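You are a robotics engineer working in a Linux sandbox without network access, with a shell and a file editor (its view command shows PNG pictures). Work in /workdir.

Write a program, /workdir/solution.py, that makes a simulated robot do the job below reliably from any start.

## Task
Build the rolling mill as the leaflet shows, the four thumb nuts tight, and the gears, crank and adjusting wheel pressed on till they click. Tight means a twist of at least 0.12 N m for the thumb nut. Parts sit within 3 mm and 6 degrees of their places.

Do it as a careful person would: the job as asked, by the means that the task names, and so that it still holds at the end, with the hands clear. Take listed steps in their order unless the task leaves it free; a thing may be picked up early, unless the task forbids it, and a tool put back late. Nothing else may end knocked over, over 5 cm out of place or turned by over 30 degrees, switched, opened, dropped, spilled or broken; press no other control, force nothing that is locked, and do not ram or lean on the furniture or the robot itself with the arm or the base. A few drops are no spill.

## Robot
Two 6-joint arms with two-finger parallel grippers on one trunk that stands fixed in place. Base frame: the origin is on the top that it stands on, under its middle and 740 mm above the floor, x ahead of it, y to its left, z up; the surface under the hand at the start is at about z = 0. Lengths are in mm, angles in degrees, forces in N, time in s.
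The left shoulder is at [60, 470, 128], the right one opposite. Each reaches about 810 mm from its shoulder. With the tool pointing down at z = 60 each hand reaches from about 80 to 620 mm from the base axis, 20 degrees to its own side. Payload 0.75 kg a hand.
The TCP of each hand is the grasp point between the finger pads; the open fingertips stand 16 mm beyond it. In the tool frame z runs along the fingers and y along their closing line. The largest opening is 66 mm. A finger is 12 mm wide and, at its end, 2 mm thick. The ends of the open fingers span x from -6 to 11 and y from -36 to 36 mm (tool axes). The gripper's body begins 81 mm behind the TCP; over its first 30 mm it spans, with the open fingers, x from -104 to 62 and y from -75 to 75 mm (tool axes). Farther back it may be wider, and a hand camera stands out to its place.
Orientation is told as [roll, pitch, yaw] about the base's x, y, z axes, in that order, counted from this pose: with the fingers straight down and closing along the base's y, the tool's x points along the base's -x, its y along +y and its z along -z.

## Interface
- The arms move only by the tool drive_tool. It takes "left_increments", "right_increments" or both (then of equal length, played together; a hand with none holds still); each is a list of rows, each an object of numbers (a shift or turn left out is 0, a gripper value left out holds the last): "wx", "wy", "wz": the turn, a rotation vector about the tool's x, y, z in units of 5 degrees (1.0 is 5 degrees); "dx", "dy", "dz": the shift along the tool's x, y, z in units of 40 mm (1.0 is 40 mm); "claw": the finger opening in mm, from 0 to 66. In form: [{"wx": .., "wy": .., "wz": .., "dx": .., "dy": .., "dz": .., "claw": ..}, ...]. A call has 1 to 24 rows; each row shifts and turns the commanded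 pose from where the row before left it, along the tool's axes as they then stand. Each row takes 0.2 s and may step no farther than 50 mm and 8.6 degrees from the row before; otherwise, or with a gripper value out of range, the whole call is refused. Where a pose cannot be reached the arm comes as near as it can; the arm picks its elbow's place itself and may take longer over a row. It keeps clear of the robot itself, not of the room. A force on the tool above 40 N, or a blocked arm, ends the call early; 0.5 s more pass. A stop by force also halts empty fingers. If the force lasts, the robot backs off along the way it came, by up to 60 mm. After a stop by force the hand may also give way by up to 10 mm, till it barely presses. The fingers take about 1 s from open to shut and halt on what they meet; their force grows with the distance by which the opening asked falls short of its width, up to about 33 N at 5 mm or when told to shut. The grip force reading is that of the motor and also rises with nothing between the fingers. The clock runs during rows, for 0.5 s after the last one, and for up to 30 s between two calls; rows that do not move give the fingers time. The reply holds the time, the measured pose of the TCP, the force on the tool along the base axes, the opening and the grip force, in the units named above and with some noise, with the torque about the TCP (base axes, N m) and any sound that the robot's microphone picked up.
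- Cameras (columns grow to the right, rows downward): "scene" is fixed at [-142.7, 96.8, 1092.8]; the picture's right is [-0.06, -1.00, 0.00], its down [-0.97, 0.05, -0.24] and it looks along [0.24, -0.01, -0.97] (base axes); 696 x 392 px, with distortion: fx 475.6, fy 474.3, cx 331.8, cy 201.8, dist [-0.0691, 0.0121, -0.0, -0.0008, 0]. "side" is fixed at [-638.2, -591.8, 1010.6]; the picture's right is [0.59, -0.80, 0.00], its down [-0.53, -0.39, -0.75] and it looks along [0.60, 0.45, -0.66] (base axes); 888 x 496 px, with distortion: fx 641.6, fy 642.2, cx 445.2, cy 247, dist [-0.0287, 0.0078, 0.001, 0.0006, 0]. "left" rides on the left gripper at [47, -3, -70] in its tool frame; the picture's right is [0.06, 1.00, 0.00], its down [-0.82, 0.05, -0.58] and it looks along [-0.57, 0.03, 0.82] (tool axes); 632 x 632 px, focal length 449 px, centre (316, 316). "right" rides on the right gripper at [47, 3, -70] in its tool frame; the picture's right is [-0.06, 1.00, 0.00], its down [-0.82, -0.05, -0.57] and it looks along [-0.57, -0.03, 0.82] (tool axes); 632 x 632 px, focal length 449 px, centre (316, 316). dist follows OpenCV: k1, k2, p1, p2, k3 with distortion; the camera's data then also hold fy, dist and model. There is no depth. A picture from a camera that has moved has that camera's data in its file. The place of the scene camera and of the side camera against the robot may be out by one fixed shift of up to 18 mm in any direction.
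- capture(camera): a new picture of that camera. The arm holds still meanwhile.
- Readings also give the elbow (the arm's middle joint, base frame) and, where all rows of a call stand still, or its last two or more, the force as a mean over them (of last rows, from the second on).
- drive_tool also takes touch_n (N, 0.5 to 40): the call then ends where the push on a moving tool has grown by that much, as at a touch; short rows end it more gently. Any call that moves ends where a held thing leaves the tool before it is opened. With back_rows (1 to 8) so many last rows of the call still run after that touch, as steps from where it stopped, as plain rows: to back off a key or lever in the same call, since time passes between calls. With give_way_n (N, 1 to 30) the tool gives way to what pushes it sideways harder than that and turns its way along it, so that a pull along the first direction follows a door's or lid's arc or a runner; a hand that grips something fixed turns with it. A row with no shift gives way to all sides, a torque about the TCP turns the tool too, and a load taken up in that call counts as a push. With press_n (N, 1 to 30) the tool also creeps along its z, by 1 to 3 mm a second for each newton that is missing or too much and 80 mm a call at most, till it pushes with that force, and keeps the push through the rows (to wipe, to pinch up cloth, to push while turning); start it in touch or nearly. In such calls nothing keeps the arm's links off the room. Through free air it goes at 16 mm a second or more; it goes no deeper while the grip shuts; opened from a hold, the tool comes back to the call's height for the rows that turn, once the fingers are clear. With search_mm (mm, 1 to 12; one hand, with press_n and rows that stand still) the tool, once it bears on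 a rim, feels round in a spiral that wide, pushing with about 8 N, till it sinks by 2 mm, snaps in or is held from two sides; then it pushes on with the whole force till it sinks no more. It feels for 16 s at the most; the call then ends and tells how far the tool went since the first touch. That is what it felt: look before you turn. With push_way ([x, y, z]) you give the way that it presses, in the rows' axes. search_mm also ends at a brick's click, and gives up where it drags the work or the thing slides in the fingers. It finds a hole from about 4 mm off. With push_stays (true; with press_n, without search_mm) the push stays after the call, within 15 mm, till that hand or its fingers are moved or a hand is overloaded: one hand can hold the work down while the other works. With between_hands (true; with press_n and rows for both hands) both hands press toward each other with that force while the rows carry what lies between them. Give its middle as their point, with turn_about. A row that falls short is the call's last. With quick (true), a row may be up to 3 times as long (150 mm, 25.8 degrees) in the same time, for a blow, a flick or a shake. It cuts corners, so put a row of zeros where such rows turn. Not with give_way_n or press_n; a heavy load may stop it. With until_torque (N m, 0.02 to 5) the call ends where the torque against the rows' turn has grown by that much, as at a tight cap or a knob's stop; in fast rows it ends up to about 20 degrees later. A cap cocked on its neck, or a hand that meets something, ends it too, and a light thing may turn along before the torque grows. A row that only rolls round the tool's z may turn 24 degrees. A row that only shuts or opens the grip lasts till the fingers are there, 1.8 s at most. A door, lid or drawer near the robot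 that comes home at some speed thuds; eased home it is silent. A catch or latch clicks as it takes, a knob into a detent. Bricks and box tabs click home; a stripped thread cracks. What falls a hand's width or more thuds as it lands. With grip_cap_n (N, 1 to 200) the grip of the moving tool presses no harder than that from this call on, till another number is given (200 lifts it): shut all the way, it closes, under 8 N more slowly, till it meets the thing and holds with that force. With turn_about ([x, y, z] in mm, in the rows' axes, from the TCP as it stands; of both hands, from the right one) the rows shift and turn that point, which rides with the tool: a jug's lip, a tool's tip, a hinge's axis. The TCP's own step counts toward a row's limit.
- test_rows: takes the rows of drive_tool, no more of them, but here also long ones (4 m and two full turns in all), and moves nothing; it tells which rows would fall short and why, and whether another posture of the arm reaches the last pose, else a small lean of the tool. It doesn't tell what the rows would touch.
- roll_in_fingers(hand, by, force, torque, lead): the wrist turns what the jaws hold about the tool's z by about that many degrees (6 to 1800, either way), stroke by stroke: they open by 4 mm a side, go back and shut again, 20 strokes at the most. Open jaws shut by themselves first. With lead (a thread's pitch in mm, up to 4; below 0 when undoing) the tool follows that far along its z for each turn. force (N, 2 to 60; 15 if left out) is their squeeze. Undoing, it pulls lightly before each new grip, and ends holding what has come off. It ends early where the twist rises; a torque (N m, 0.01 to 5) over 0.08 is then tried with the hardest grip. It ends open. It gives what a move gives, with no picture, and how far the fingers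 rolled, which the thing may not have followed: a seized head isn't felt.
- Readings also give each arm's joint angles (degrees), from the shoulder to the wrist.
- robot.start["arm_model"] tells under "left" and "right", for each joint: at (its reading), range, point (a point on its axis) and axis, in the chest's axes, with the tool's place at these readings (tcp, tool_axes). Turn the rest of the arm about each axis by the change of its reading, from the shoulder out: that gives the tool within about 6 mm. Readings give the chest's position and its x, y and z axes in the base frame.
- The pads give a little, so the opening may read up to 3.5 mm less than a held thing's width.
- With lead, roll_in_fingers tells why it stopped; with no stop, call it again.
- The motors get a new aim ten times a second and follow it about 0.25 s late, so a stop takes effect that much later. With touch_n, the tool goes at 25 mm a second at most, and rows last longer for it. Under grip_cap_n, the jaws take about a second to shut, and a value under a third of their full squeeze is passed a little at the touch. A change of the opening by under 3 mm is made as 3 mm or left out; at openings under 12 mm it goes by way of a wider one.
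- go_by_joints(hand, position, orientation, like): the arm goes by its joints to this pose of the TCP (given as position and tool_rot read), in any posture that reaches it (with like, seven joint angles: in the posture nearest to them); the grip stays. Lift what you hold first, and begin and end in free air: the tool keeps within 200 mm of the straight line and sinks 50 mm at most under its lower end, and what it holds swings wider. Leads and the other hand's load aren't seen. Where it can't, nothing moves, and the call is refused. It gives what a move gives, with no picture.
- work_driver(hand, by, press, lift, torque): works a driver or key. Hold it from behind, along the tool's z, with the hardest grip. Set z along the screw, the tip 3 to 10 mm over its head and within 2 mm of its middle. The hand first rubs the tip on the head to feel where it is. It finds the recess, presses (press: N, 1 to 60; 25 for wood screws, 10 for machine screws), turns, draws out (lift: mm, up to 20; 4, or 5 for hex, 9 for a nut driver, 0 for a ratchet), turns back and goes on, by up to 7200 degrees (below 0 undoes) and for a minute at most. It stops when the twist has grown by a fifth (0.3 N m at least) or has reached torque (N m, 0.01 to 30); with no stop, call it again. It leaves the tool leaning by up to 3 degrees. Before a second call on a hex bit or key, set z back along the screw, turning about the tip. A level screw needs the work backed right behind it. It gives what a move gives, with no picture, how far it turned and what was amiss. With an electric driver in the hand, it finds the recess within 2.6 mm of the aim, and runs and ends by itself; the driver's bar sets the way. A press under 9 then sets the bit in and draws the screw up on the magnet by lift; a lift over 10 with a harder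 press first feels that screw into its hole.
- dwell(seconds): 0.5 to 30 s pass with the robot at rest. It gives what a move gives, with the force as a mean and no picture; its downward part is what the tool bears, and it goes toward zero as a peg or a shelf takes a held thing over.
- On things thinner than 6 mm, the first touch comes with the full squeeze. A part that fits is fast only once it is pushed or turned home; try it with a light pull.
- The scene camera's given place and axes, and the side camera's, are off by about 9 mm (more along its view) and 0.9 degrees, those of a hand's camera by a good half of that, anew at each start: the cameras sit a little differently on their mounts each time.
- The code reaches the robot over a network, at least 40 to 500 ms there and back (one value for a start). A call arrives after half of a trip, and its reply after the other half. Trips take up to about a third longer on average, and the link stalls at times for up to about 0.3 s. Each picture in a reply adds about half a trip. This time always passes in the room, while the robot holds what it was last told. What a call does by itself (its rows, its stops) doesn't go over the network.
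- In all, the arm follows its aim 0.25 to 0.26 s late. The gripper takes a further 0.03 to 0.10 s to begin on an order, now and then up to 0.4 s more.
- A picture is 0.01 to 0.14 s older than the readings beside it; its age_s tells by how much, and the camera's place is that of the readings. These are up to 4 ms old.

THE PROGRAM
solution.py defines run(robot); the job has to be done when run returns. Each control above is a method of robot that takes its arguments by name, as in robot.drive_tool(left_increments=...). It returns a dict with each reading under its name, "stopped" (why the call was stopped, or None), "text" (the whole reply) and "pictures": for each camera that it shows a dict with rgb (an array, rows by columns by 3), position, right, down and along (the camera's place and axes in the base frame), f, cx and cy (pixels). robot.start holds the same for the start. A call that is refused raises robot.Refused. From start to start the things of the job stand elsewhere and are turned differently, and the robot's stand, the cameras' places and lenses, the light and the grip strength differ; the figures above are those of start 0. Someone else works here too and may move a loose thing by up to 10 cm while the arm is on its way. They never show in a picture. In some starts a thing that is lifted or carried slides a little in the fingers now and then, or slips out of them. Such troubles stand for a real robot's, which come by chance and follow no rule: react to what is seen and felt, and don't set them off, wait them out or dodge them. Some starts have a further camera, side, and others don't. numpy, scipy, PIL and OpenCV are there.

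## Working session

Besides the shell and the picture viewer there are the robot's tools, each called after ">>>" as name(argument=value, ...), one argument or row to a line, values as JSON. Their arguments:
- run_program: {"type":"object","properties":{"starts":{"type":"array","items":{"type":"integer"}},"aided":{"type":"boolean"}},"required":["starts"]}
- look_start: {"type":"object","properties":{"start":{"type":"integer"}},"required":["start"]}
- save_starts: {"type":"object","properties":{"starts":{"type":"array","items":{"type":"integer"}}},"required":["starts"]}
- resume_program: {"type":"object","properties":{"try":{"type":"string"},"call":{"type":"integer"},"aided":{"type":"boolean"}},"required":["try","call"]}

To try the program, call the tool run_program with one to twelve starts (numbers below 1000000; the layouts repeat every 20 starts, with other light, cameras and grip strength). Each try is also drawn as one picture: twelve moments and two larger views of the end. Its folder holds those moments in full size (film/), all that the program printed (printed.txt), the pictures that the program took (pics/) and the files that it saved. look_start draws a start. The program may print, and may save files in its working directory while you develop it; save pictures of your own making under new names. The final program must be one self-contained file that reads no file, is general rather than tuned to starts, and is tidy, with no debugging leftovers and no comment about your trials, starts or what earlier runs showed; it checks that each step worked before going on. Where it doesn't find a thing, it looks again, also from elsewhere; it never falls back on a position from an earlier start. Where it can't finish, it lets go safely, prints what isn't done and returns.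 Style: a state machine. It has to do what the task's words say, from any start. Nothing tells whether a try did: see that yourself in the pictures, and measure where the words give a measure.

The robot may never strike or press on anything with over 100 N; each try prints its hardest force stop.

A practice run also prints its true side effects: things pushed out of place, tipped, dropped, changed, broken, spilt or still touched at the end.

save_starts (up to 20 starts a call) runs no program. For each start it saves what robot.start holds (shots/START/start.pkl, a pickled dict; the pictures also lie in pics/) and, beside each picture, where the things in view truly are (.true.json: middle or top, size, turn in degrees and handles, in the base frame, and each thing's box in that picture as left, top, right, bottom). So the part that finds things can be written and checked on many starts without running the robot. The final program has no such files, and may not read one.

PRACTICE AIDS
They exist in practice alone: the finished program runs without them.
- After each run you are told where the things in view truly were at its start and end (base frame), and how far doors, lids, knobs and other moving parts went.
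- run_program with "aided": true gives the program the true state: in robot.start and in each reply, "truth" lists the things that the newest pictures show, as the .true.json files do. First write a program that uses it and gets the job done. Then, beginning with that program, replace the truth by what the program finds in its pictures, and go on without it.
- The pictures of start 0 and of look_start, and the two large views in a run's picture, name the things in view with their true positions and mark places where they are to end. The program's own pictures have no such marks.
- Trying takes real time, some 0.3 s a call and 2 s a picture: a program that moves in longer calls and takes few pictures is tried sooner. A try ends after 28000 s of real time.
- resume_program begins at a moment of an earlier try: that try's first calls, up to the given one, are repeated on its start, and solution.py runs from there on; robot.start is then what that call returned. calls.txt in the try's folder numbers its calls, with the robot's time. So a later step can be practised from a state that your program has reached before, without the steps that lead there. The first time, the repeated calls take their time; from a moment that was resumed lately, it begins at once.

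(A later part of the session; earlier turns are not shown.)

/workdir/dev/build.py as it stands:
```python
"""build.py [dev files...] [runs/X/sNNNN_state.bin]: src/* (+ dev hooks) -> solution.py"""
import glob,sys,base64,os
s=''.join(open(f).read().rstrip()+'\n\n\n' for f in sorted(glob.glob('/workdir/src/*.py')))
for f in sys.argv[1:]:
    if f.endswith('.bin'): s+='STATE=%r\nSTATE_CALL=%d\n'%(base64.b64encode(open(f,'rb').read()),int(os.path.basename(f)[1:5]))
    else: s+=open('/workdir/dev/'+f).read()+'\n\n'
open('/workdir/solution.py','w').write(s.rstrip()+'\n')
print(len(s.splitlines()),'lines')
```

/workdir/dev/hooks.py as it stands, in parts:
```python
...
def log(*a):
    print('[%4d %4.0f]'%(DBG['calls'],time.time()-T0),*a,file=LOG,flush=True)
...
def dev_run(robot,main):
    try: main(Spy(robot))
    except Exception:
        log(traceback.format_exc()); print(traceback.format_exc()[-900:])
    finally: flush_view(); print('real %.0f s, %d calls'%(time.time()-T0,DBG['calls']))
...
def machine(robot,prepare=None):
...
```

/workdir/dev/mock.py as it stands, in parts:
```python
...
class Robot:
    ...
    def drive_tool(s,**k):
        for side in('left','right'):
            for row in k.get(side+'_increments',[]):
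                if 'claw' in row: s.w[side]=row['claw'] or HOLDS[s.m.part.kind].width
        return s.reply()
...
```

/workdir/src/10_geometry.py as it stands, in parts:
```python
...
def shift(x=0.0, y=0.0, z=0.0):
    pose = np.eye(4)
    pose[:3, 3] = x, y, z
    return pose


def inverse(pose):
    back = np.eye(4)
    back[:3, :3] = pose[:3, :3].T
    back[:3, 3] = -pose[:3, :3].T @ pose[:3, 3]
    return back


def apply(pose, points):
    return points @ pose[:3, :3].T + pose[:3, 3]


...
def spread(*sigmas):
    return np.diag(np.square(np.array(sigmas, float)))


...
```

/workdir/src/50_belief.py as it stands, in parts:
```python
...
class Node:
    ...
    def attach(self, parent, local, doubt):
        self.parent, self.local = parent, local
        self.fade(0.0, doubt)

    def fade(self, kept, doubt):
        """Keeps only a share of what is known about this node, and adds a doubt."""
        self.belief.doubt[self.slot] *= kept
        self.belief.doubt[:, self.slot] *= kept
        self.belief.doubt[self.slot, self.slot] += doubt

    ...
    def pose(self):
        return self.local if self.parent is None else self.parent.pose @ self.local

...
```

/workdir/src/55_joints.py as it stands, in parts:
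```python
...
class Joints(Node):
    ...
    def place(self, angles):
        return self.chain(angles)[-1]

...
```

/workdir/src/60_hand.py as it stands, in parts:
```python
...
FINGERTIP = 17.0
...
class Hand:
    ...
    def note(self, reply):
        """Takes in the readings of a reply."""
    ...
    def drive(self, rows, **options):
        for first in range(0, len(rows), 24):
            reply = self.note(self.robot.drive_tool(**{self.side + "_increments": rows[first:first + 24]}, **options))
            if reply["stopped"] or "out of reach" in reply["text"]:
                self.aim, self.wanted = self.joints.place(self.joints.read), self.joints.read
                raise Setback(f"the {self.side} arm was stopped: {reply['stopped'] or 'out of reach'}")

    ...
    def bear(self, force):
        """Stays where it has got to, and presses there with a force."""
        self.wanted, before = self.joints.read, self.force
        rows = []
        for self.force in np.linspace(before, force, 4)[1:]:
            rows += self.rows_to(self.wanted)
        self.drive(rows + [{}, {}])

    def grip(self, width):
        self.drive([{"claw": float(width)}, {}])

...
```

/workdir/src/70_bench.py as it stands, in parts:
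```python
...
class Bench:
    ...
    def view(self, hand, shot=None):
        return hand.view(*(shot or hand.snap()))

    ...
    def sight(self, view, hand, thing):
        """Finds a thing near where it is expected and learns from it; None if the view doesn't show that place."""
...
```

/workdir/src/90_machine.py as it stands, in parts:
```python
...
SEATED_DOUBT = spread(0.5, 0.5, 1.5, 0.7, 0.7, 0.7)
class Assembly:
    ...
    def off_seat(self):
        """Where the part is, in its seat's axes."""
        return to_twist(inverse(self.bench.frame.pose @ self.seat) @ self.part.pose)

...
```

```bash
cd /workdir; cat runs/020_start28/log.txt | grep -v sight | cut -c1-300
```

```text
[ 494    0] == screw thumb nut inhand [-0.64 -0.15  0.36 -0.44 -2.01 -0.  ] off seat [ 0.44 -0.29  8.75  0.26 -1.17  0.15]
[ 495    8] bear t 716.6 roll -27.3 tip [-0.39  0.55 11.48] tilt [-0.64 -0.75] w 18.3 33.3 F [-0.4  1.1  3.7] T -0.08 None
[ 496   21] first t 719.6 roll 154.1 tip [ 1.11  1.06 11.05] tilt [ 0.32 -0.61] w 18.3 33.1 F [ 0.2 -4.   2.4] T 0.11 None
[ 497   29] back t 724.1 roll -154.1 tip [-1.42  1.18  9.5 ] tilt [-0.54 -0.68] w 31.3 0.1 F [0.  1.2 1.5] T -0.04 None
[ 498   30]    nut [0.22 0.08 8.54 0.6  0.81 0.  ]
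[ 499   43] turn t 728.3 roll 154.0 tip [-1.16  0.57  8.88] tilt [-0.61 -0.53] w 18.3 32.8 F [-1.7  1.5  2.1] T 0.09 None
[ 500   47] back t 731.9 roll -153.7 tip [-1.23  0.66  7.57] tilt [-0.62 -0.61] w 31.3 0.2 F [0.6 0.  0.5] T -0.03 None
[ 501   48]    nut [0.18 0.13 7.76 0.64 0.95 0.  ]
[ 502   63] turn t 736.7 roll 154.5 tip [-0.43  0.77  7.05] tilt [-0.48 -0.58] w 19.1 10.3 F [ 0.  -1.2  0.3] T 0.07 None
[ 503   67] back t 740.3 roll -153.4 tip [-2.1   0.53  6.4 ] tilt [-0.95 -0.71] w 31.0 0.0 F [ 1.   0.3 -0.3] T -0.06 None
[ 504   68]    nut [0.08 0.19 6.74 0.7  0.96 0.  ]
[ 505   83] turn t 744.5 roll 154.0 tip [-2.07  0.23  5.87] tilt [-0.99 -0.49] w 18.6 33.0 F [-1.2  1.4  2.4] T 0.08 None
[ 506   86] back t 748.1 roll -153.7 tip [-1.08  0.4   5.87] tilt [-0.78 -0.7 ] w 30.4 0.0 F [0.6 1.  1.2] T -0.05 None
[ 507   87]    nut [ 0.09  0.18  6.32  0.74  0.9  -0.  ]
[ 508  104] turn t 753.1 roll 154.0 tip [-0.09  0.92  5.9 ] tilt [-0.66 -0.5 ] w 19.1 9.6 F [-0.4  0.1  0.6] T 0.12 None
[ 509  110] back t 756.7 roll -153.6 tip [-1.47  0.88  6.05] tilt [-1.03 -0.73] w 31.0 0.2 F [-1.4  3.6 -0.9] T -0.04 None
[ 510  111]    nut [ 0.09  0.13  5.23  0.76  0.94 -0.  ]
[ 511  133] turn t 761.0 roll 154.6 tip [-0.91  0.79  5.83] tilt [-0.89 -0.4 ] w 18.3 33.1 F [-0.8  2.7 -0.1] T 0.05 None
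[ 512  138] back t 764.6 roll -154.0 tip [-1.33  0.5   5.99] tilt [-1.08 -0.67] w 31.3 0.0 F [-0.7 -0.3 -0.1] T -0.07 None
[ 513  139]    nut [0.08 0.16 4.46 0.74 0.94 0.  ]
[ 514  159] turn t 769.5 roll 153.9 tip [-0.59  0.62  6.04] tilt [-0.95 -0.43] w 19.1 10.0 F [-0.3  0.3  1.5] T 0.07 None
[ 515  163] back t 773.1 roll -153.3 tip [0.09 0.79 6.04] tilt [-0.72 -0.67] w 31.0 0.1 F [ 0.3 -2.2  0.3] T -0.02 None
[ 516  165]    nut [0.07 0.17 3.21 0.71 0.97 0.  ]
[ 517  177]   <drive_tool> stopped in row 13 (left hand): the held thing left the tool; the commanded pose is now the measured one
[ 517  177] turn t 777.1 roll 81.8 tip [-4.78 15.29  7.35] tilt [-2.42  0.86] w 0.0 25.8 F [-0.3  1.8 -0.8] T -0.09 stopped in row 13 (left hand): the held thing left the tool; the commanded pose is now the measured one
[ 518  185] back t 780.3 roll -154.6 tip [-6.83 14.52  9.05] tilt [-2.19  0.56] w 31.3 1.4 F [-2.1  3.   2.6] T -0.11 None
[ 519  187]    nut [0.15 0.   2.39 0.71 1.02 0.  ]
[ 520  211] turn t 785.8 roll 153.3 tip [10.39  4.05  9.17] tilt [ 0.46 -0.15] w 11.3 6.7 F [  1.3 -13.7  -1.7] T 0.17 None
[ 521  221] back t 789.6 roll -153.6 tip [-0.97  6.67  4.9 ] tilt [-2.29  0.66] w 31.0 0.1 F [ 0.6 -1.1  0.4] T -0.07 None
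[ 522  222]    nut [0.11 0.04 1.7  0.73 1.   0.  ]
[ 523  235]   <drive_tool> stopped in row 11 (left hand): the held thing left the tool; the commanded pose is now the measured one
[ 523  235] turn t 793.3 roll 34.3 tip [ 16.76 -10.42   9.15] tilt [ 1.94 -1.23] w 0.0 25.2 F [ 1.5 -6.1 -2.4] T -0.09 stopped in row 11 (left hand): the held thing left the tool; the commanded pose is now the measured one
[ 524  248] back t 797.0 roll -153.3 tip [ 7.61 28.36 11.99] tilt [-0.88  2.  ] w 31.0 0.7 F [ 5.5 21.9  9.6] T -0.64 None
[ 525  249]    nut [0.09 0.25 1.96 0.67 0.97 0.  ]
[ 526  263] turn t 802.2 roll 150.2 tip [  6.82 -24.46  10.48] tilt [ 1.44 -0.77] w 0.0 0.0 F [ 1.4 -1.3  1.6] T 0.08 None
[ 527  274] back t 806.0 roll -153.4 tip [  6.99 -25.29   9.87] tilt [ 1.26 -0.82] w 31.0 0.0 F [-1.1 -1.  -0.1] T -0.05 None
[ 528  275]    nut [-0.13  0.01  1.18  0.78  1.03  0.  ]
[ 530  291] slow t 810.6 roll -132.6 tip [  4.43 -15.91   4.45] tilt [ 1.1  -1.43] w 0.0 19.0 F [-1.7 -8.1  1.7] T 0.04 None
[ 531  295] slow t 811.6 roll -112.5 tip [  2.88 -16.04   4.34] tilt [ 0.7  -1.21] w 0.0 19.4 F [-2.  -3.6 -1.1] T 0.04 None
[ 532  299] slow t 812.6 roll -92.9 tip [  2.03 -17.23   3.63] tilt [ 0.61 -1.36] w 0.0 20.0 F [-2.3 -6.   3.5] T 0.09 None
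[ 533  302] slow t 813.6 roll -73.0 tip [  0.1  -18.15   3.7 ] tilt [ 0.09 -1.3 ] w 0.0 19.5 F [-3.9  1.6 -1. ] T 0.13 None
[ 534  305] slow t 814.6 roll -52.9 tip [ -2.   -18.79   3.67] tilt [-0.32 -1.22] w 0.0 20.3 F [-4.7  2.3  2.5] T 0.08 None
[ 535  309] slow t 815.6 roll -32.6 tip [ -0.37 -18.08   3.81] tilt [ 0.02 -1.3 ] w 0.0 19.2 F [-2.1 -0.3  0.2] T 0.07 None
[ 536  312] slow t 816.6 roll -12.3 tip [  0.26 -18.     3.94] tilt [ 0.2 -1.2] w 0.0 19.5 F [-2.3  0.1 -0.3] T 0.06 None
[ 537  316] slow t 817.6 roll 7.0 tip [ -0.27 -18.69   3.95] tilt [ 0.17 -1.23] w 0.0 20.0 F [-2.6 -2.   4.8] T 0.07 None
[ 538  319] slow t 818.5 roll 26.9 tip [ -2.69 -19.96   4.02] tilt [-0.19 -1.2 ] w 0.0 19.8 F [-3.8 -0.6  3.5] T 0.16 None
[ 539  323] slow t 819.5 roll 47.2 tip [ -5.41 -21.88   4.2 ] tilt [-0.47 -1.42] w 0.0 20.0 F [-5.4  2.4  5.3] T 0.18 None
[ 540  327] slow t 820.5 roll 66.7 tip [ -7.58 -22.95   4.18] tilt [-0.86 -1.39] w 0.0 19.9 F [-6.8  7.   1.9] T 0.18 None
[ 541  340] back t 824.6 roll -153.3 tip [ 2.56 -9.43  6.98] tilt [ 1.1  -0.74] w 31.0 0.0 F [ 0.6 -1.8  1.6] T -0.05 None
[ 542  341]    nut [-0.19 -0.09  1.59  0.82  1.05  0.  ]
[ 544  349] hard t 827.6 roll -149.3 tip [ 6.76 -6.61  6.32] tilt [ 2.06 -1.2 ] w 14.2 32.5 F [  1.5 -12.7  -0.5] T -0.07 None
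[ 545  352] hard t 828.6 roll -145.8 tip [ 6.71 -7.19  6.43] tilt [ 2.13 -1.17] w 13.6 33.0 F [  1.  -13.4   3.9] T -0.04 None
[ 546  355] hard t 829.6 roll -141.7 tip [ 6.75 -8.1   6.43] tilt [ 2.24 -1.39] w 13.3 33.1 F [  2.1 -13.4   2.1] T -0.06 None
[ 547  359] hard t 830.8 roll -138.5 tip [ 6.8  -8.66  6.43] tilt [ 2.24 -1.46] w 12.8 33.0 F [ -1.  -12.2  -0.1] T 0.48 None
[ 548  363] hard t 831.8 roll -133.6 tip [ 6.01 -9.8   6.43] tilt [ 2.11 -1.47] w 10.7 32.8 F [  0.  -11.6   2.4] T -0.02 None
[ 549  366] hard t 832.8 roll -129.6 tip [  5.39 -10.61   6.42] tilt [ 2.06 -1.56] w 9.3 33.2 F [ -0.1 -11.5   3.4] T -0.01 None
[ 550  372]   <drive_tool> stopped in row 5 (left hand): the held thing left the tool; the commanded pose is now the measured one
[ 550  372] hard t 834.7 roll -106.5 tip [  1.3  -14.86   6.46] tilt [ 1.2 -1.7] w 0.0 25.9 F [-1.1  3.3 -1.5] T -0.05 stopped in row 5 (left hand): the held thing left the tool; the commanded pose is now the measured one
[ 551  374] dwell t 836.2 roll -106.5 tip [  1.3  -14.86   6.46] tilt [ 1.2 -1.7] w 0.0 25.9 F [-1.1  3.3 -1.5] T 0.03 None
[ 552  376] back t 838.0 roll -154.0 tip [  2.62 -16.56   6.76] tilt [ 1.87 -2.05] w 31.6 1.8 F [ 1.1 -4.4 -4.5] T -0.21 None
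[ 553  378]    nut [-0.22 -0.17  1.8   0.87  1.1   0.  ]
[ 555  388]   <drive_tool> stopped in row 3 (left hand): the held thing left the tool; the commanded pose is now the measured one
[ 555  388] until t 841.5 roll -142.7 tip [  9.45 -11.64   7.87] tilt [ 3.53 -2.69] w 0.0 25.6 F [ 0.7 -1.4  0.2] T -0.02 stopped in row 3 (left hand): the held thing left the tool; the commanded pose is now the measured one
[ 556  388]    grip 31 -> 31.0 0.1
[ 557  389] up t 844.1 roll -143.1 tip [  6.86 -10.64  31.38] tilt [ 2.24 -2.19] w 31.0 0.0 F [ 0.4 -0.6 -2.5] T -0.02 None
[ 558  390]    nut [-0.09 -0.35  2.24  0.88  1.17  0.  ]
```

```bash
cd /workdir; cat > dev/x_screw.py <<'E'
PAD=2.8
def roll(h,to,pace=24,before=(),after=(),**o):
    deg=to-h.joints.sign*h.joints.read[5]
    n=int(abs(deg)/pace-1e-6)+1
    rows=list(before)+[{'wz':deg/n/5}]*n+list(after)
    return h.note(h.robot.drive_tool(**{h.side+'_increments':rows},**o))
def err(m):
    h=m.hand; return apply(inverse(h.tool.pose)@m.bench.frame.pose@m.seat,max(m.off_seat()[2]-1,3)*Z)-[PAD,0,FINGERTIP]
def rep(m,tag,r):
    h=m.hand
    P=inverse(m.bench.frame.pose@m.seat)@h.tool.pose
    T=np.array(r[h.side+'_wrist_torque'])@h.joints.place(h.joints.read)[:3,2]
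    log(tag,'t',r['t'],'roll %.1f'%(h.joints.sign*h.joints.read[5]),'err',err(m),'tilt',np.degrees(P[:2,2]),'w',h.width,r[h.side+'_gripper_force'],'F',h.felt,'T %.2f'%-T,r['stopped'])
    return -T
def experiment(m):
    h=m.hand; b=m.bench; sg=h.joints.sign; R=h.robot
    now=lambda: sg*h.joints.read[5]
    about=dict(turn_about=[PAD,0,0])
    h.bear(0*m.way); rep(m,'bear',DBG['last'])
    r=roll(h,160,16); rep(m,'first',r)
    def height():
        v=b.view(h); m.part.fade(1,spread(.1,.1,2,.1,.1,0)); b.sight(v,h,b.frame); b.sight(v,h,m.part); log('   nut',m.off_seat(),'err',err(m)); return m.off_seat()[2]
    h.force=np.zeros(3); h.held=None
    m.part.attach(b.frame,m.seat@shift(z=8.2),SEATED_DOUBT)
    def back():
        r=roll(h,-160,before=[{'claw':31}],**about); rep(m,'back',r)
        z=height()
        for k in range(5):
            e=err(m)
            if np.all(np.abs(e)<[1.2,2.5,1.8]): break
            h.drive([dict(zip(('dx','dy','dz'),(0.8*e/40).tolist()))]); rep(m,'centre',DBG['last'])
        return z
    z=back()
    for k in range(12):
        if z<1.3: break
        r=roll(h,160,before=[{'claw':0}],grip_cap_n=12,**about); rep(m,'turn',r)
        z=back()
    for k in range(3):
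        h.drive([{'claw':0},{}],grip_cap_n=12); hit=0
        while now()<140 and hit<4:
            r=roll(h,now()+24,12,**about); hit+=rep(m,'slow',r)>0.16
        if hit: break
        back()
    back(); h.drive([{'claw':0},{}],grip_cap_n=200)
    for k in range(6): r=roll(h,now()+4,2,**about); rep(m,'hard',r)
    r=roll(h,now()+30,5,**about); rep(m,'hard',r)
    r=R.dwell(seconds=1); rep(m,'dwell',r)
    back(); h.drive([{'claw':0},{}])
    r=roll(h,now()+60,5,until_torque=0.2,**about); rep(m,'until',r)
    h.grip(31); h.drive([{'dz':-.4},{'dz':-.4},{}]); rep(m,'up',DBG['last']); height()
def run(robot):
    def prep(m):
        def screw(): experiment(m)
        return screw
    dev_run(robot,lambda r: machine(r,prep))
E
python3 dev/build.py runs/018_start28/s0494_screw.bin hooks.py x_screw.py
```

```text
1641 lines
```

>>> resume_program(
  try="018_start28",
  call=494,
)

```text
start 28: the program ran to its end; ended at 856 s after 82 calls; force stops 0; side effects: none; picture: runs/021_start28/film.png
truly, at the start (base frame, mm): mill frame middle [173.0, 8.0, 73.0], turned -94.0 degrees; bottom bearing middle [84.0, 275.0, 16.0], turned -80.0 degrees; bottom bearing middle [168.0, 291.0, 16.0], turned -80.0 degrees; spacer bearing middle [94.0, 224.0, 23.0], turned -80.0 degrees; spacer bearing middle [177.0, 240.0, 23.0], turned -80.0 degrees; pressure block middle [103.0, 173.0, 17.0], turned -80.0 degrees; pressure block middle [187.0, 189.0, 17.0], turned -80.0 degrees; plain roller middle [216.0, -234.0, 22.0], turned 3.0 degrees; grooved roller middle [280.0, -222.0, 22.0], turned 3.0 degrees; yoke middle [257.0, 254.0, 22.0], turned -80.0 degrees; thumb nut middle [29.0, -160.0, 13.0], turned -87.0 degrees; thumb nut middle [31.0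, -212.0, 13.0], turned -87.0 degrees; thumb nut middle [34.0, -264.0, 13.0], turned -87.0 degrees; thumb nut middle [37.0, -316.0, 13.0], turned -87.0 degrees; gear middle [145.0, -158.0, 13.0], turned -87.0 degrees; gear middle [148.0, -224.0, 13.0], turned -87.0 degrees
truly, at the end (base frame, mm): mill frame middle [174.0, 9.0, 73.0], turned -95.0 degrees; bottom bearing middle [177.0, 49.0, 60.0], turned 86.0 degrees; bottom bearing middle [171.0, -31.0, 60.0], turned -95.0 degrees; spacer bearing middle [177.0, 49.0, 87.0], turned 86.0 degrees; spacer bearing middle [171.0, -31.0, 87.0], turned -95.0 degrees; pressure block middle [177.0, 49.0, 114.0], turned -94.0 degrees; pressure block middle [171.0, -31.0, 114.0], turned -95.0 degrees; plain roller middle [173.0, -7.0, 70.0], turned -5.0 degrees; grooved roller middle [173.0, 1.0, 103.0], turned -5.0 degrees; yoke middle [174.0, 9.0, 140.0], turned -95.0 degrees; thumb nut middle [29.0, -160.0, 13.0], turned -87.0 degrees; thumb nut middle [155.0, 51.0, 144.0], turned -159.0 degrees; thumb nut middle [34.0, -264.0, 13.0], turned -87.0 degrees; thumb nut middle [37.0, -316.0, 13.0], turned -87.0 degrees; gear middle [145.0, -158.0, 13.0], turned -87.0 degrees; gear middle [148.0, -224.0, 13.0], turned -87.0 degrees
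real 459 s, 576 calls
```

```bash
cd /workdir; cat runs/021_start28/log.txt | grep -v sight | cut -c1-250
```

```text
[ 494    1] == screw thumb nut inhand [-0.64 -0.15  0.36 -0.44 -2.01 -0.  ] off seat [ 0.44 -0.29  8.75  0.26 -1.17  0.15]
[ 495    9] bear t 716.6 roll -27.3 err [-3.08 -0.6   3.87] tilt [-0.64 -0.75] w 18.3 33.3 F [-0.4  1.1  3.7] T -0.08 None
[ 496   27] first t 719.6 roll 158.9 err [-4.1   0.72  3.86] tilt [ 0.31 -0.7 ] w 18.3 33.1 F [-0.6 -1.  -0.4] T 0.11 None
[ 497   32] back t 723.4 roll -158.5 err [-1.96  1.85 -2.73] tilt [-1.31 -0.56] w 31.3 0.1 F [ 1.4 -5.   2. ] T -0.03 None
[ 498   33]    nut [ 0.04  0.16  8.18  1.03  0.98 -0.  ] err [-2.89  0.77 -2.17]
[ 499   34] centre t 724.6 roll -158.9 err [-0.79  1.37 -2.23] tilt [-1.35 -0.34] w 31.3 0.0 F [ 1.7 -7.   0. ] T -0.05 None
[ 500   35] centre t 725.4 roll -159.1 err [ 0.36  0.62 -0.66] tilt [-1.35 -0.34] w 31.3 0.0 F [ 2.5 -5.3  0.2] T -0.04 None
[ 501   55] turn t 730.0 roll 159.0 err [-0.83  0.58  1.9 ] tilt [-0.7  -0.57] w 19.1 9.4 F [ 1.7 -7.6 -0.2] T 0.03 None
[ 502   62] back t 734.7 roll -158.3 err [1.19 0.1  1.12] tilt [-1.23 -0.64] w 31.0 0.1 F [ 1.1 -5.8  1.7] T -0.03 None
[ 503   63]    nut [0.01 0.13 6.91 0.97 1.08 0.  ] err [ 0.24 -0.88  2.29]
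[ 504   64] centre t 735.9 roll -158.7 err [0.69 0.21 1.6 ] tilt [-1.04 -0.66] w 31.0 0.1 F [ 1.  -4.8  1.1] T -0.03 None
[ 505   83] turn t 740.3 roll 158.7 err [-0.07  0.79  0.21] tilt [-1.06 -0.43] w 19.1 10.2 F [ 2.  -7.3  1.9] T 0.04 None
[ 506   92] back t 744.9 roll -158.3 err [ 0.7  -0.33 -0.65] tilt [-1.41 -0.64] w 31.0 0.1 F [ 2.  -6.4  0.8] T -0.07 None
[ 507   94]    nut [-0.05  0.2   5.61  1.01  1.2   0.  ] err [-0.11 -1.07  0.58]
[ 508  113] turn t 749.9 roll 158.9 err [-0.67  0.9   2.04] tilt [-0.84 -0.6 ] w 19.1 10.2 F [ 1.4 -8.6  1.9] T 0.10 None
[ 509  122] back t 754.5 roll -158.4 err [0.84 1.13 1.61] tilt [-1.24 -0.41] w 31.0 0.1 F [ 1.4 -4.9  0.5] T -0.03 None
[ 510  123]    nut [-0.07  0.25  4.48  0.95  1.2   0.  ] err [0.23 0.22 2.31]
[ 511  124] centre t 755.7 roll -158.8 err [1.22 0.45 2.17] tilt [-1.33 -0.59] w 31.0 0.1 F [ 0.6 -3.4  0.3] T -0.07 None
[ 512  125] centre t 756.5 roll -159.0 err [0.54 0.56 1.71] tilt [-1.11 -0.63] w 31.0 0.1 F [ 1.1 -3.   1.4] T -0.06 None
[ 513  148] turn t 760.9 roll 158.8 err [ 0.02  1.04 -0.81] tilt [-1.27 -0.36] w 19.1 10.2 F [ 2.3 -5.2  2. ] T 0.05 None
[ 514  156] back t 765.2 roll -158.7 err [-0.23 -0.65 -2.22] tilt [-1.34 -0.59] w 31.0 0.0 F [ 1.1 -5.2  0.2] T -0.04 None
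[ 515  157]    nut [-0.13  0.29  3.52  1.02  1.18  0.  ] err [-1.09 -1.66 -1.75]
[ 516  182] turn t 770.2 roll 158.9 err [-0.26  1.08 -0.45] tilt [-1.26 -0.36] w 19.1 9.9 F [ 2.1 -7.7  0.6] T 0.09 None
[ 517  189] back t 774.5 roll -158.6 err [ 0.53  0.22 -1.56] tilt [-1.36 -0.46] w 31.0 0.1 F [ 1.  -5.2 -0.5] T -0.08 None
[ 518  190]    nut [-0.19  0.3   2.56  1.    1.26  0.  ] err [ 0.37 -1.03 -1.35]
[ 519  209] turn t 779.5 roll 158.7 err [-0.02  1.06  0.05] tilt [-1.36 -0.27] w 19.1 9.9 F [ 1.9 -4.7  2.9] T 0.10 None
[ 520  214] back t 783.9 roll -158.9 err [ 0.81  0.37 -1.56] tilt [-1.34 -0.47] w 31.0 0.0 F [ 1.5 -4.3  0.3] T -0.07 None
[ 521  216]    nut [-0.21  0.32  1.47  0.94  1.21  0.  ] err [ 0.33 -0.8  -1.28]
[ 522  233]   <drive_tool> stopped in row 14 (left hand): the held thing left the tool; the commanded pose is now the measured one
[ 522  233] turn t 788.8 roll 128.8 err [-18.04   4.73   2.8 ] tilt [0.99 0.23] w 0.0 24.7 F [ 0.1 -0.1 -0.2] T -0.02 stopped in row 14 (left hand): the held thing left the tool; the commanded pose is now the measured one
[ 523  243] back t 792.6 roll -159.4 err [-10.82 -23.74   5.77] tilt [-0.43 -2.45] w 29.0 0.0 F [-13.6   4.3   3.5] T -0.00 None
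[ 524  244]    nut [-0.25  0.24  1.42  0.91  1.25  0.  ] err [-13.96 -23.47   6.08]
[ 525  248] centre t 793.7 roll -157.2 err [ 0.16  8.19 -2.08] tilt [ 0.24 -1.23] w 32.2 4.0 F [-9.2 -4.8  4.7] T -0.02 None
[ 526  252] centre t 794.5 roll -157.6 err [ 0.44  8.18 -2.06] tilt [ 0.48 -1.27] w 32.2 3.7 F [-5.4 -8.6  2.3] T -0.04 None
[ 527  256] centre t 795.3 roll -158.3 err [ 1.45  8.22 -2.15] tilt [ 0.42 -1.22] w 31.9 3.3 F [-3.8 -7.4  0.9] T -0.04 None
[ 528  259] centre t 796.1 roll -159.3 err [ 4.2   7.8  -2.09] tilt [ 0.2  -0.72] w 31.6 1.9 F [-1.3 -6.6 -0.1] T -0.08 None
[ 529  262] centre t 796.9 roll -160.2 err [ 5.8   7.53 -1.99] tilt [-0.13 -0.17] w 31.3 1.1 F [-1.6 -1.  -2.1] T -0.04 None
[ 530  281] turn t 802.0 roll 158.9 err [-13.99   2.47   2.06] tilt [ 2.83 -0.71] w 12.5 12.2 F [  2.2 -17.9  -7.7] T 0.19 None
[ 531  291] back t 806.5 roll -158.5 err [ 5.24  7.29 -0.55] tilt [-0.36  0.13] w 31.0 1.7 F [-0.2 -2.3 -1. ] T -0.08 None
[ 532  293]    nut [-0.44  0.93  0.57  0.51  1.1   0.01] err [ 4.34  6.2  -1.17]
[ 533  296] centre t 807.6 roll -159.7 err [3.87 6.82 0.43] tilt [ 0.01 -0.02] w 30.7 0.7 F [ 1.   2.7 -2.6] T -0.05 None
[ 534  299] centre t 808.4 roll -160.5 err [0.45 1.8  2.28] tilt [ 0.25 -0.07] w 30.7 0.1 F [-0.7  2.2 -2.3] T -0.08 None
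[ 535  299] centre t 809.2 roll -160.8 err [-1.12  0.45  2.62] tilt [ 0.56 -0.15] w 30.7 0.1 F [ 0.4 -0.9  0.6] T -0.01 None
[ 536  300] centre t 810.0 roll -160.8 err [-1.97  0.64  1.72] tilt [ 0.78 -0.17] w 30.7 0.1 F [ 1.8 -3.8  0.5] T -0.05 None
[ 537  300] centre t 810.8 roll -160.8 err [ 0.32 -0.12 -1.99] tilt [ 0.39 -0.05] w 30.7 0.1 F [ 1.4 -4.6  1.4] T -0.03 None
[ 539  311] slow t 813.8 roll -137.3 err [ 2.84  0.75 -2.78] tilt [0.5  0.16] w 20.3 11.9 F [ 1.5 -0.3  0.2] T 0.08 None
[ 540  315] slow t 814.8 roll -113.3 err [ 3.81 -0.04 -2.79] tilt [0.6  0.27] w 19.7 11.3 F [1.  1.8 0.5] T 0.16 None
[ 541  320] slow t 815.8 roll -89.3 err [ 4.58 -1.53 -1.8 ] tilt [0.79 0.26] w 20.0 12.1 F [0.9 1.6 0. ] T 0.12 None
[ 542  324] slow t 816.8 roll -65.8 err [ 2.66 -2.07 -1.1 ] tilt [0.81 0.26] w 20.0 11.3 F [-0.2  3.1  0.5] T 0.20 None
[ 543  327] slow t 817.8 roll -41.3 err [-0.06 -3.06 -1.19] tilt [0.69 0.32] w 20.0 11.8 F [0.3 0.8 0. ] T 0.10 None
[ 544  334] slow t 819.3 roll -17.7 err [-3.46 -3.43 -1.32] tilt [0.21 0.35] w 20.0 12.1 F [-2.2  6.5 -0.4] T 0.19 None
[ 545  338] slow t 820.3 roll 6.6 err [-6.42 -3.67 -1.39] tilt [-0.14  0.98] w 19.1 9.3 F [-0.4  8.5  0.2] T 0.04 None
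[ 546  343] slow t 821.3 roll 29.9 err [-5.95 -3.   -1.34] tilt [0.36 0.84] w 20.0 13.2 F [1.8 4.  1.2] T 0.22 None
[ 547  349] slow t 822.4 roll 54.0 err [-8.05 -2.57 -1.38] tilt [0.5  1.02] w 19.1 10.0 F [1.2 3.6 2.5] T 0.03 None
[ 548  354] slow t 823.4 roll 77.6 err [-7.17 -0.89 -1.33] tilt [0.88 0.89] w 20.3 13.3 F [ 3.2 -1.1  3.9] T 0.17 None
[ 549  362] back t 826.8 roll -157.9 err [-1.32 -0.64 -3.26] tilt [ 0.72 -0.15] w 31.0 0.0 F [ 1.4 -2.9 -0.3] T -0.02 None
[ 550  364]    nut [-0.4   0.99  0.25  0.59  0.99  0.01] err [-2.16 -1.68 -3.26]
[ 551  366] centre t 828.0 roll -158.2 err [ 0.7  -1.97 -3.46] tilt [ 0.34 -0.08] w 31.0 0.0 F [ 1.5 -4.4 -1.1] T -0.02 None
[ 552  367] centre t 828.8 roll -158.2 err [ 2.56 -1.09 -3.01] tilt [-0.05  0.08] w 31.0 0.0 F [-0.4 -0.2 -2. ] T 0.04 None
[ 553  367] centre t 829.6 roll -158.2 err [ 0.85 -0.41  1.83] tilt [ 0.25 -0.01] w 31.0 0.1 F [-1.2  1.1 -2.5] T 0.07 None
[ 554  368] centre t 830.4 roll -158.2 err [ 0.17 -0.01  2.73] tilt [ 0.34 -0.07] w 31.0 0.1 F [-1.9  2.5 -1.6] T 0.02 None
[ 555  369] centre t 831.2 roll -158.3 err [-1.41  0.75  2.66] tilt [ 0.78 -0.14] w 31.0 0.0 F [ 0.5 -0.9  0.1] T 0.01 None
[ 557  376] hard t 833.4 roll -155.2 err [-1.75  1.4   2.96] tilt [ 0.94 -0.15] w 19.1 32.9 F [-1.3  1.   0.1] T 0.27 None
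[ 558  381] hard t 834.4 roll -151.0 err [-1.58  1.33  2.96] tilt [ 0.93 -0.17] w 19.1 32.9 F [-1.3  0.3  0.8] T 0.27 None
[ 559  385] hard t 835.4 roll -147.3 err [-1.99  1.32  2.96] tilt [ 0.99 -0.28] w 19.1 32.5 F [-1.6 -0.9  0.3] T 0.40 None
[ 560  388] hard t 836.4 roll -142.8 err [-2.51  0.99  2.85] tilt [ 1.02 -0.4 ] w 19.4 32.8 F [-0.8 -2.7  0.4] T 0.34 None
[ 561  393] hard t 837.4 roll -139.0 err [-3.04  0.91  2.84] tilt [ 1.11 -0.61] w 19.7 32.6 F [-0.5 -2.7  0.5] T 0.29 None
[ 562  397] hard t 838.4 roll -134.7 err [-3.63  0.74  2.94] tilt [ 1.16 -0.48] w 19.4 33.1 F [-0.9 -2.3 -1. ] T 0.13 None
[ 563  405]   <drive_tool> stopped in row 6 (left hand): the held thing left the tool; the commanded pose is now the measured one
[ 563  405] hard t 840.6 roll -104.7 err [-13.72  -3.17   4.68] tilt [ 0.46 -0.95] w 0.0 24.9 F [-1.4  3.1 -1.9] T -0.00 stopped in row 6 (left hand): the held thing left the tool; the commanded pose is now the measured one
[ 564  408] dwell t 842.2 roll -104.7 err [-13.72  -3.17   4.68] tilt [ 0.46 -0.95] w 0.0 26.0 F [-1.4  3.1 -1.9] T -0.03 None
[ 565  410] back t 844.0 roll -159.1 err [-13.66 -11.16   4.47] tilt [ 2.09 -1.46] w 31.6 2.2 F [  2.8 -13.5  -0.7] T -0.28 None
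[ 566  411]    nut [-0.38  0.99  0.15  0.58  1.04  0.01] err [-14.86 -11.64   4.83]
[ 567  415] centre t 845.2 roll -158.3 err [-14.09 -10.7    4.33] tilt [ 3.62 -2.22] w 31.6 1.9 F [  0.7 -26.3   2.7] T -0.29 None
[ 568  417] centre t 846.0 roll -156.5 err [ -8.74 -10.55   5.93] tilt [ 4.28 -2.93] w 31.3 1.2 F [ -2.8 -26.6   5.4] T -0.32 None
[ 569  419] centre t 846.8 roll -155.1 err [ -6.22 -10.56   6.45] tilt [ 4.91 -3.52] w 31.0 0.0 F [ -5.  -26.6  10.7] T -0.34 None
[ 570  423] centre t 847.6 roll -154.0 err [18.23 12.3  -2.65] tilt [ 2.77 -2.14] w 30.7 0.1 F [-2.7 -5.5  9.7] T -0.05 None
[ 571  426] centre t 848.4 roll -155.5 err [18.44 13.01 -3.03] tilt [ 1.3  -1.18] w 30.7 0.0 F [-2.8 10.3  6.6] T -0.13 None
[ 573  444] until t 852.7 roll -96.2 err [22.6  -7.03 -8.33] tilt [ 0.74 -0.81] w 0.0 25.3 F [ 0.7  5.1 -0.3] T 0.05 None
[ 574  453]    grip 31 -> 27.3 0.1
[ 575  458] up t 855.7 roll -95.7 err [20.13 -8.76 14.37] tilt [-0.28 -0.81] w 31.0 0.1 F [ 0.1  1.  -1.7] T -0.04 None
[ 576  459]    nut [-0.21  0.91  1.7   0.45  0.92  0.01] err [18.41 -7.68 15.48]
```

```bash
cd /workdir; for d in runs/01[0-8]*; do echo $d $(grep -h "grip 0 ->" $d/log.txt | awk '{print $NF}' | head -4); done; grep -h "grip 0 ->" runs/018_start2[018]/log.txt | tail -30 | awk '{printf "%s ", $(NF-1)}'
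```

```text
runs/010_start20 30.9 31.2 30.9
runs/010_start23 33.5
runs/010_start26 33.3
runs/010_start38 30.4
runs/011_start20
runs/011_start26
runs/012_start20
runs/013_start20
runs/014_start20
runs/014_start26
runs/015_start20
runs/016_start20
runs/016_start23
runs/016_start26
runs/017_start20 31.2 30.9 31.0
runs/017_start21 32.2
runs/017_start26 32.9 32.7 33.0 33.0
runs/017_start28 32.9 33.2 33.2 33.8
runs/018_start20 31.2 30.8 31.9 30.8
runs/018_start21 31.9 31.9 31.7 32.2
runs/018_start26 33.0 33.2 32.7 33.2
runs/018_start28 33.4 32.9 32.7 32.9
17.9 17.9 31.6 17.9 17.9 27.5 18.5 19.7 17.8 17.8 31.7 17.8 17.8 31.7 17.8 17.8 27.7 19.8 19.5 18.0 17.7 31.6 18.0 18.0 31.6 18.0 17.7 27.5 18.3 19.4 
```

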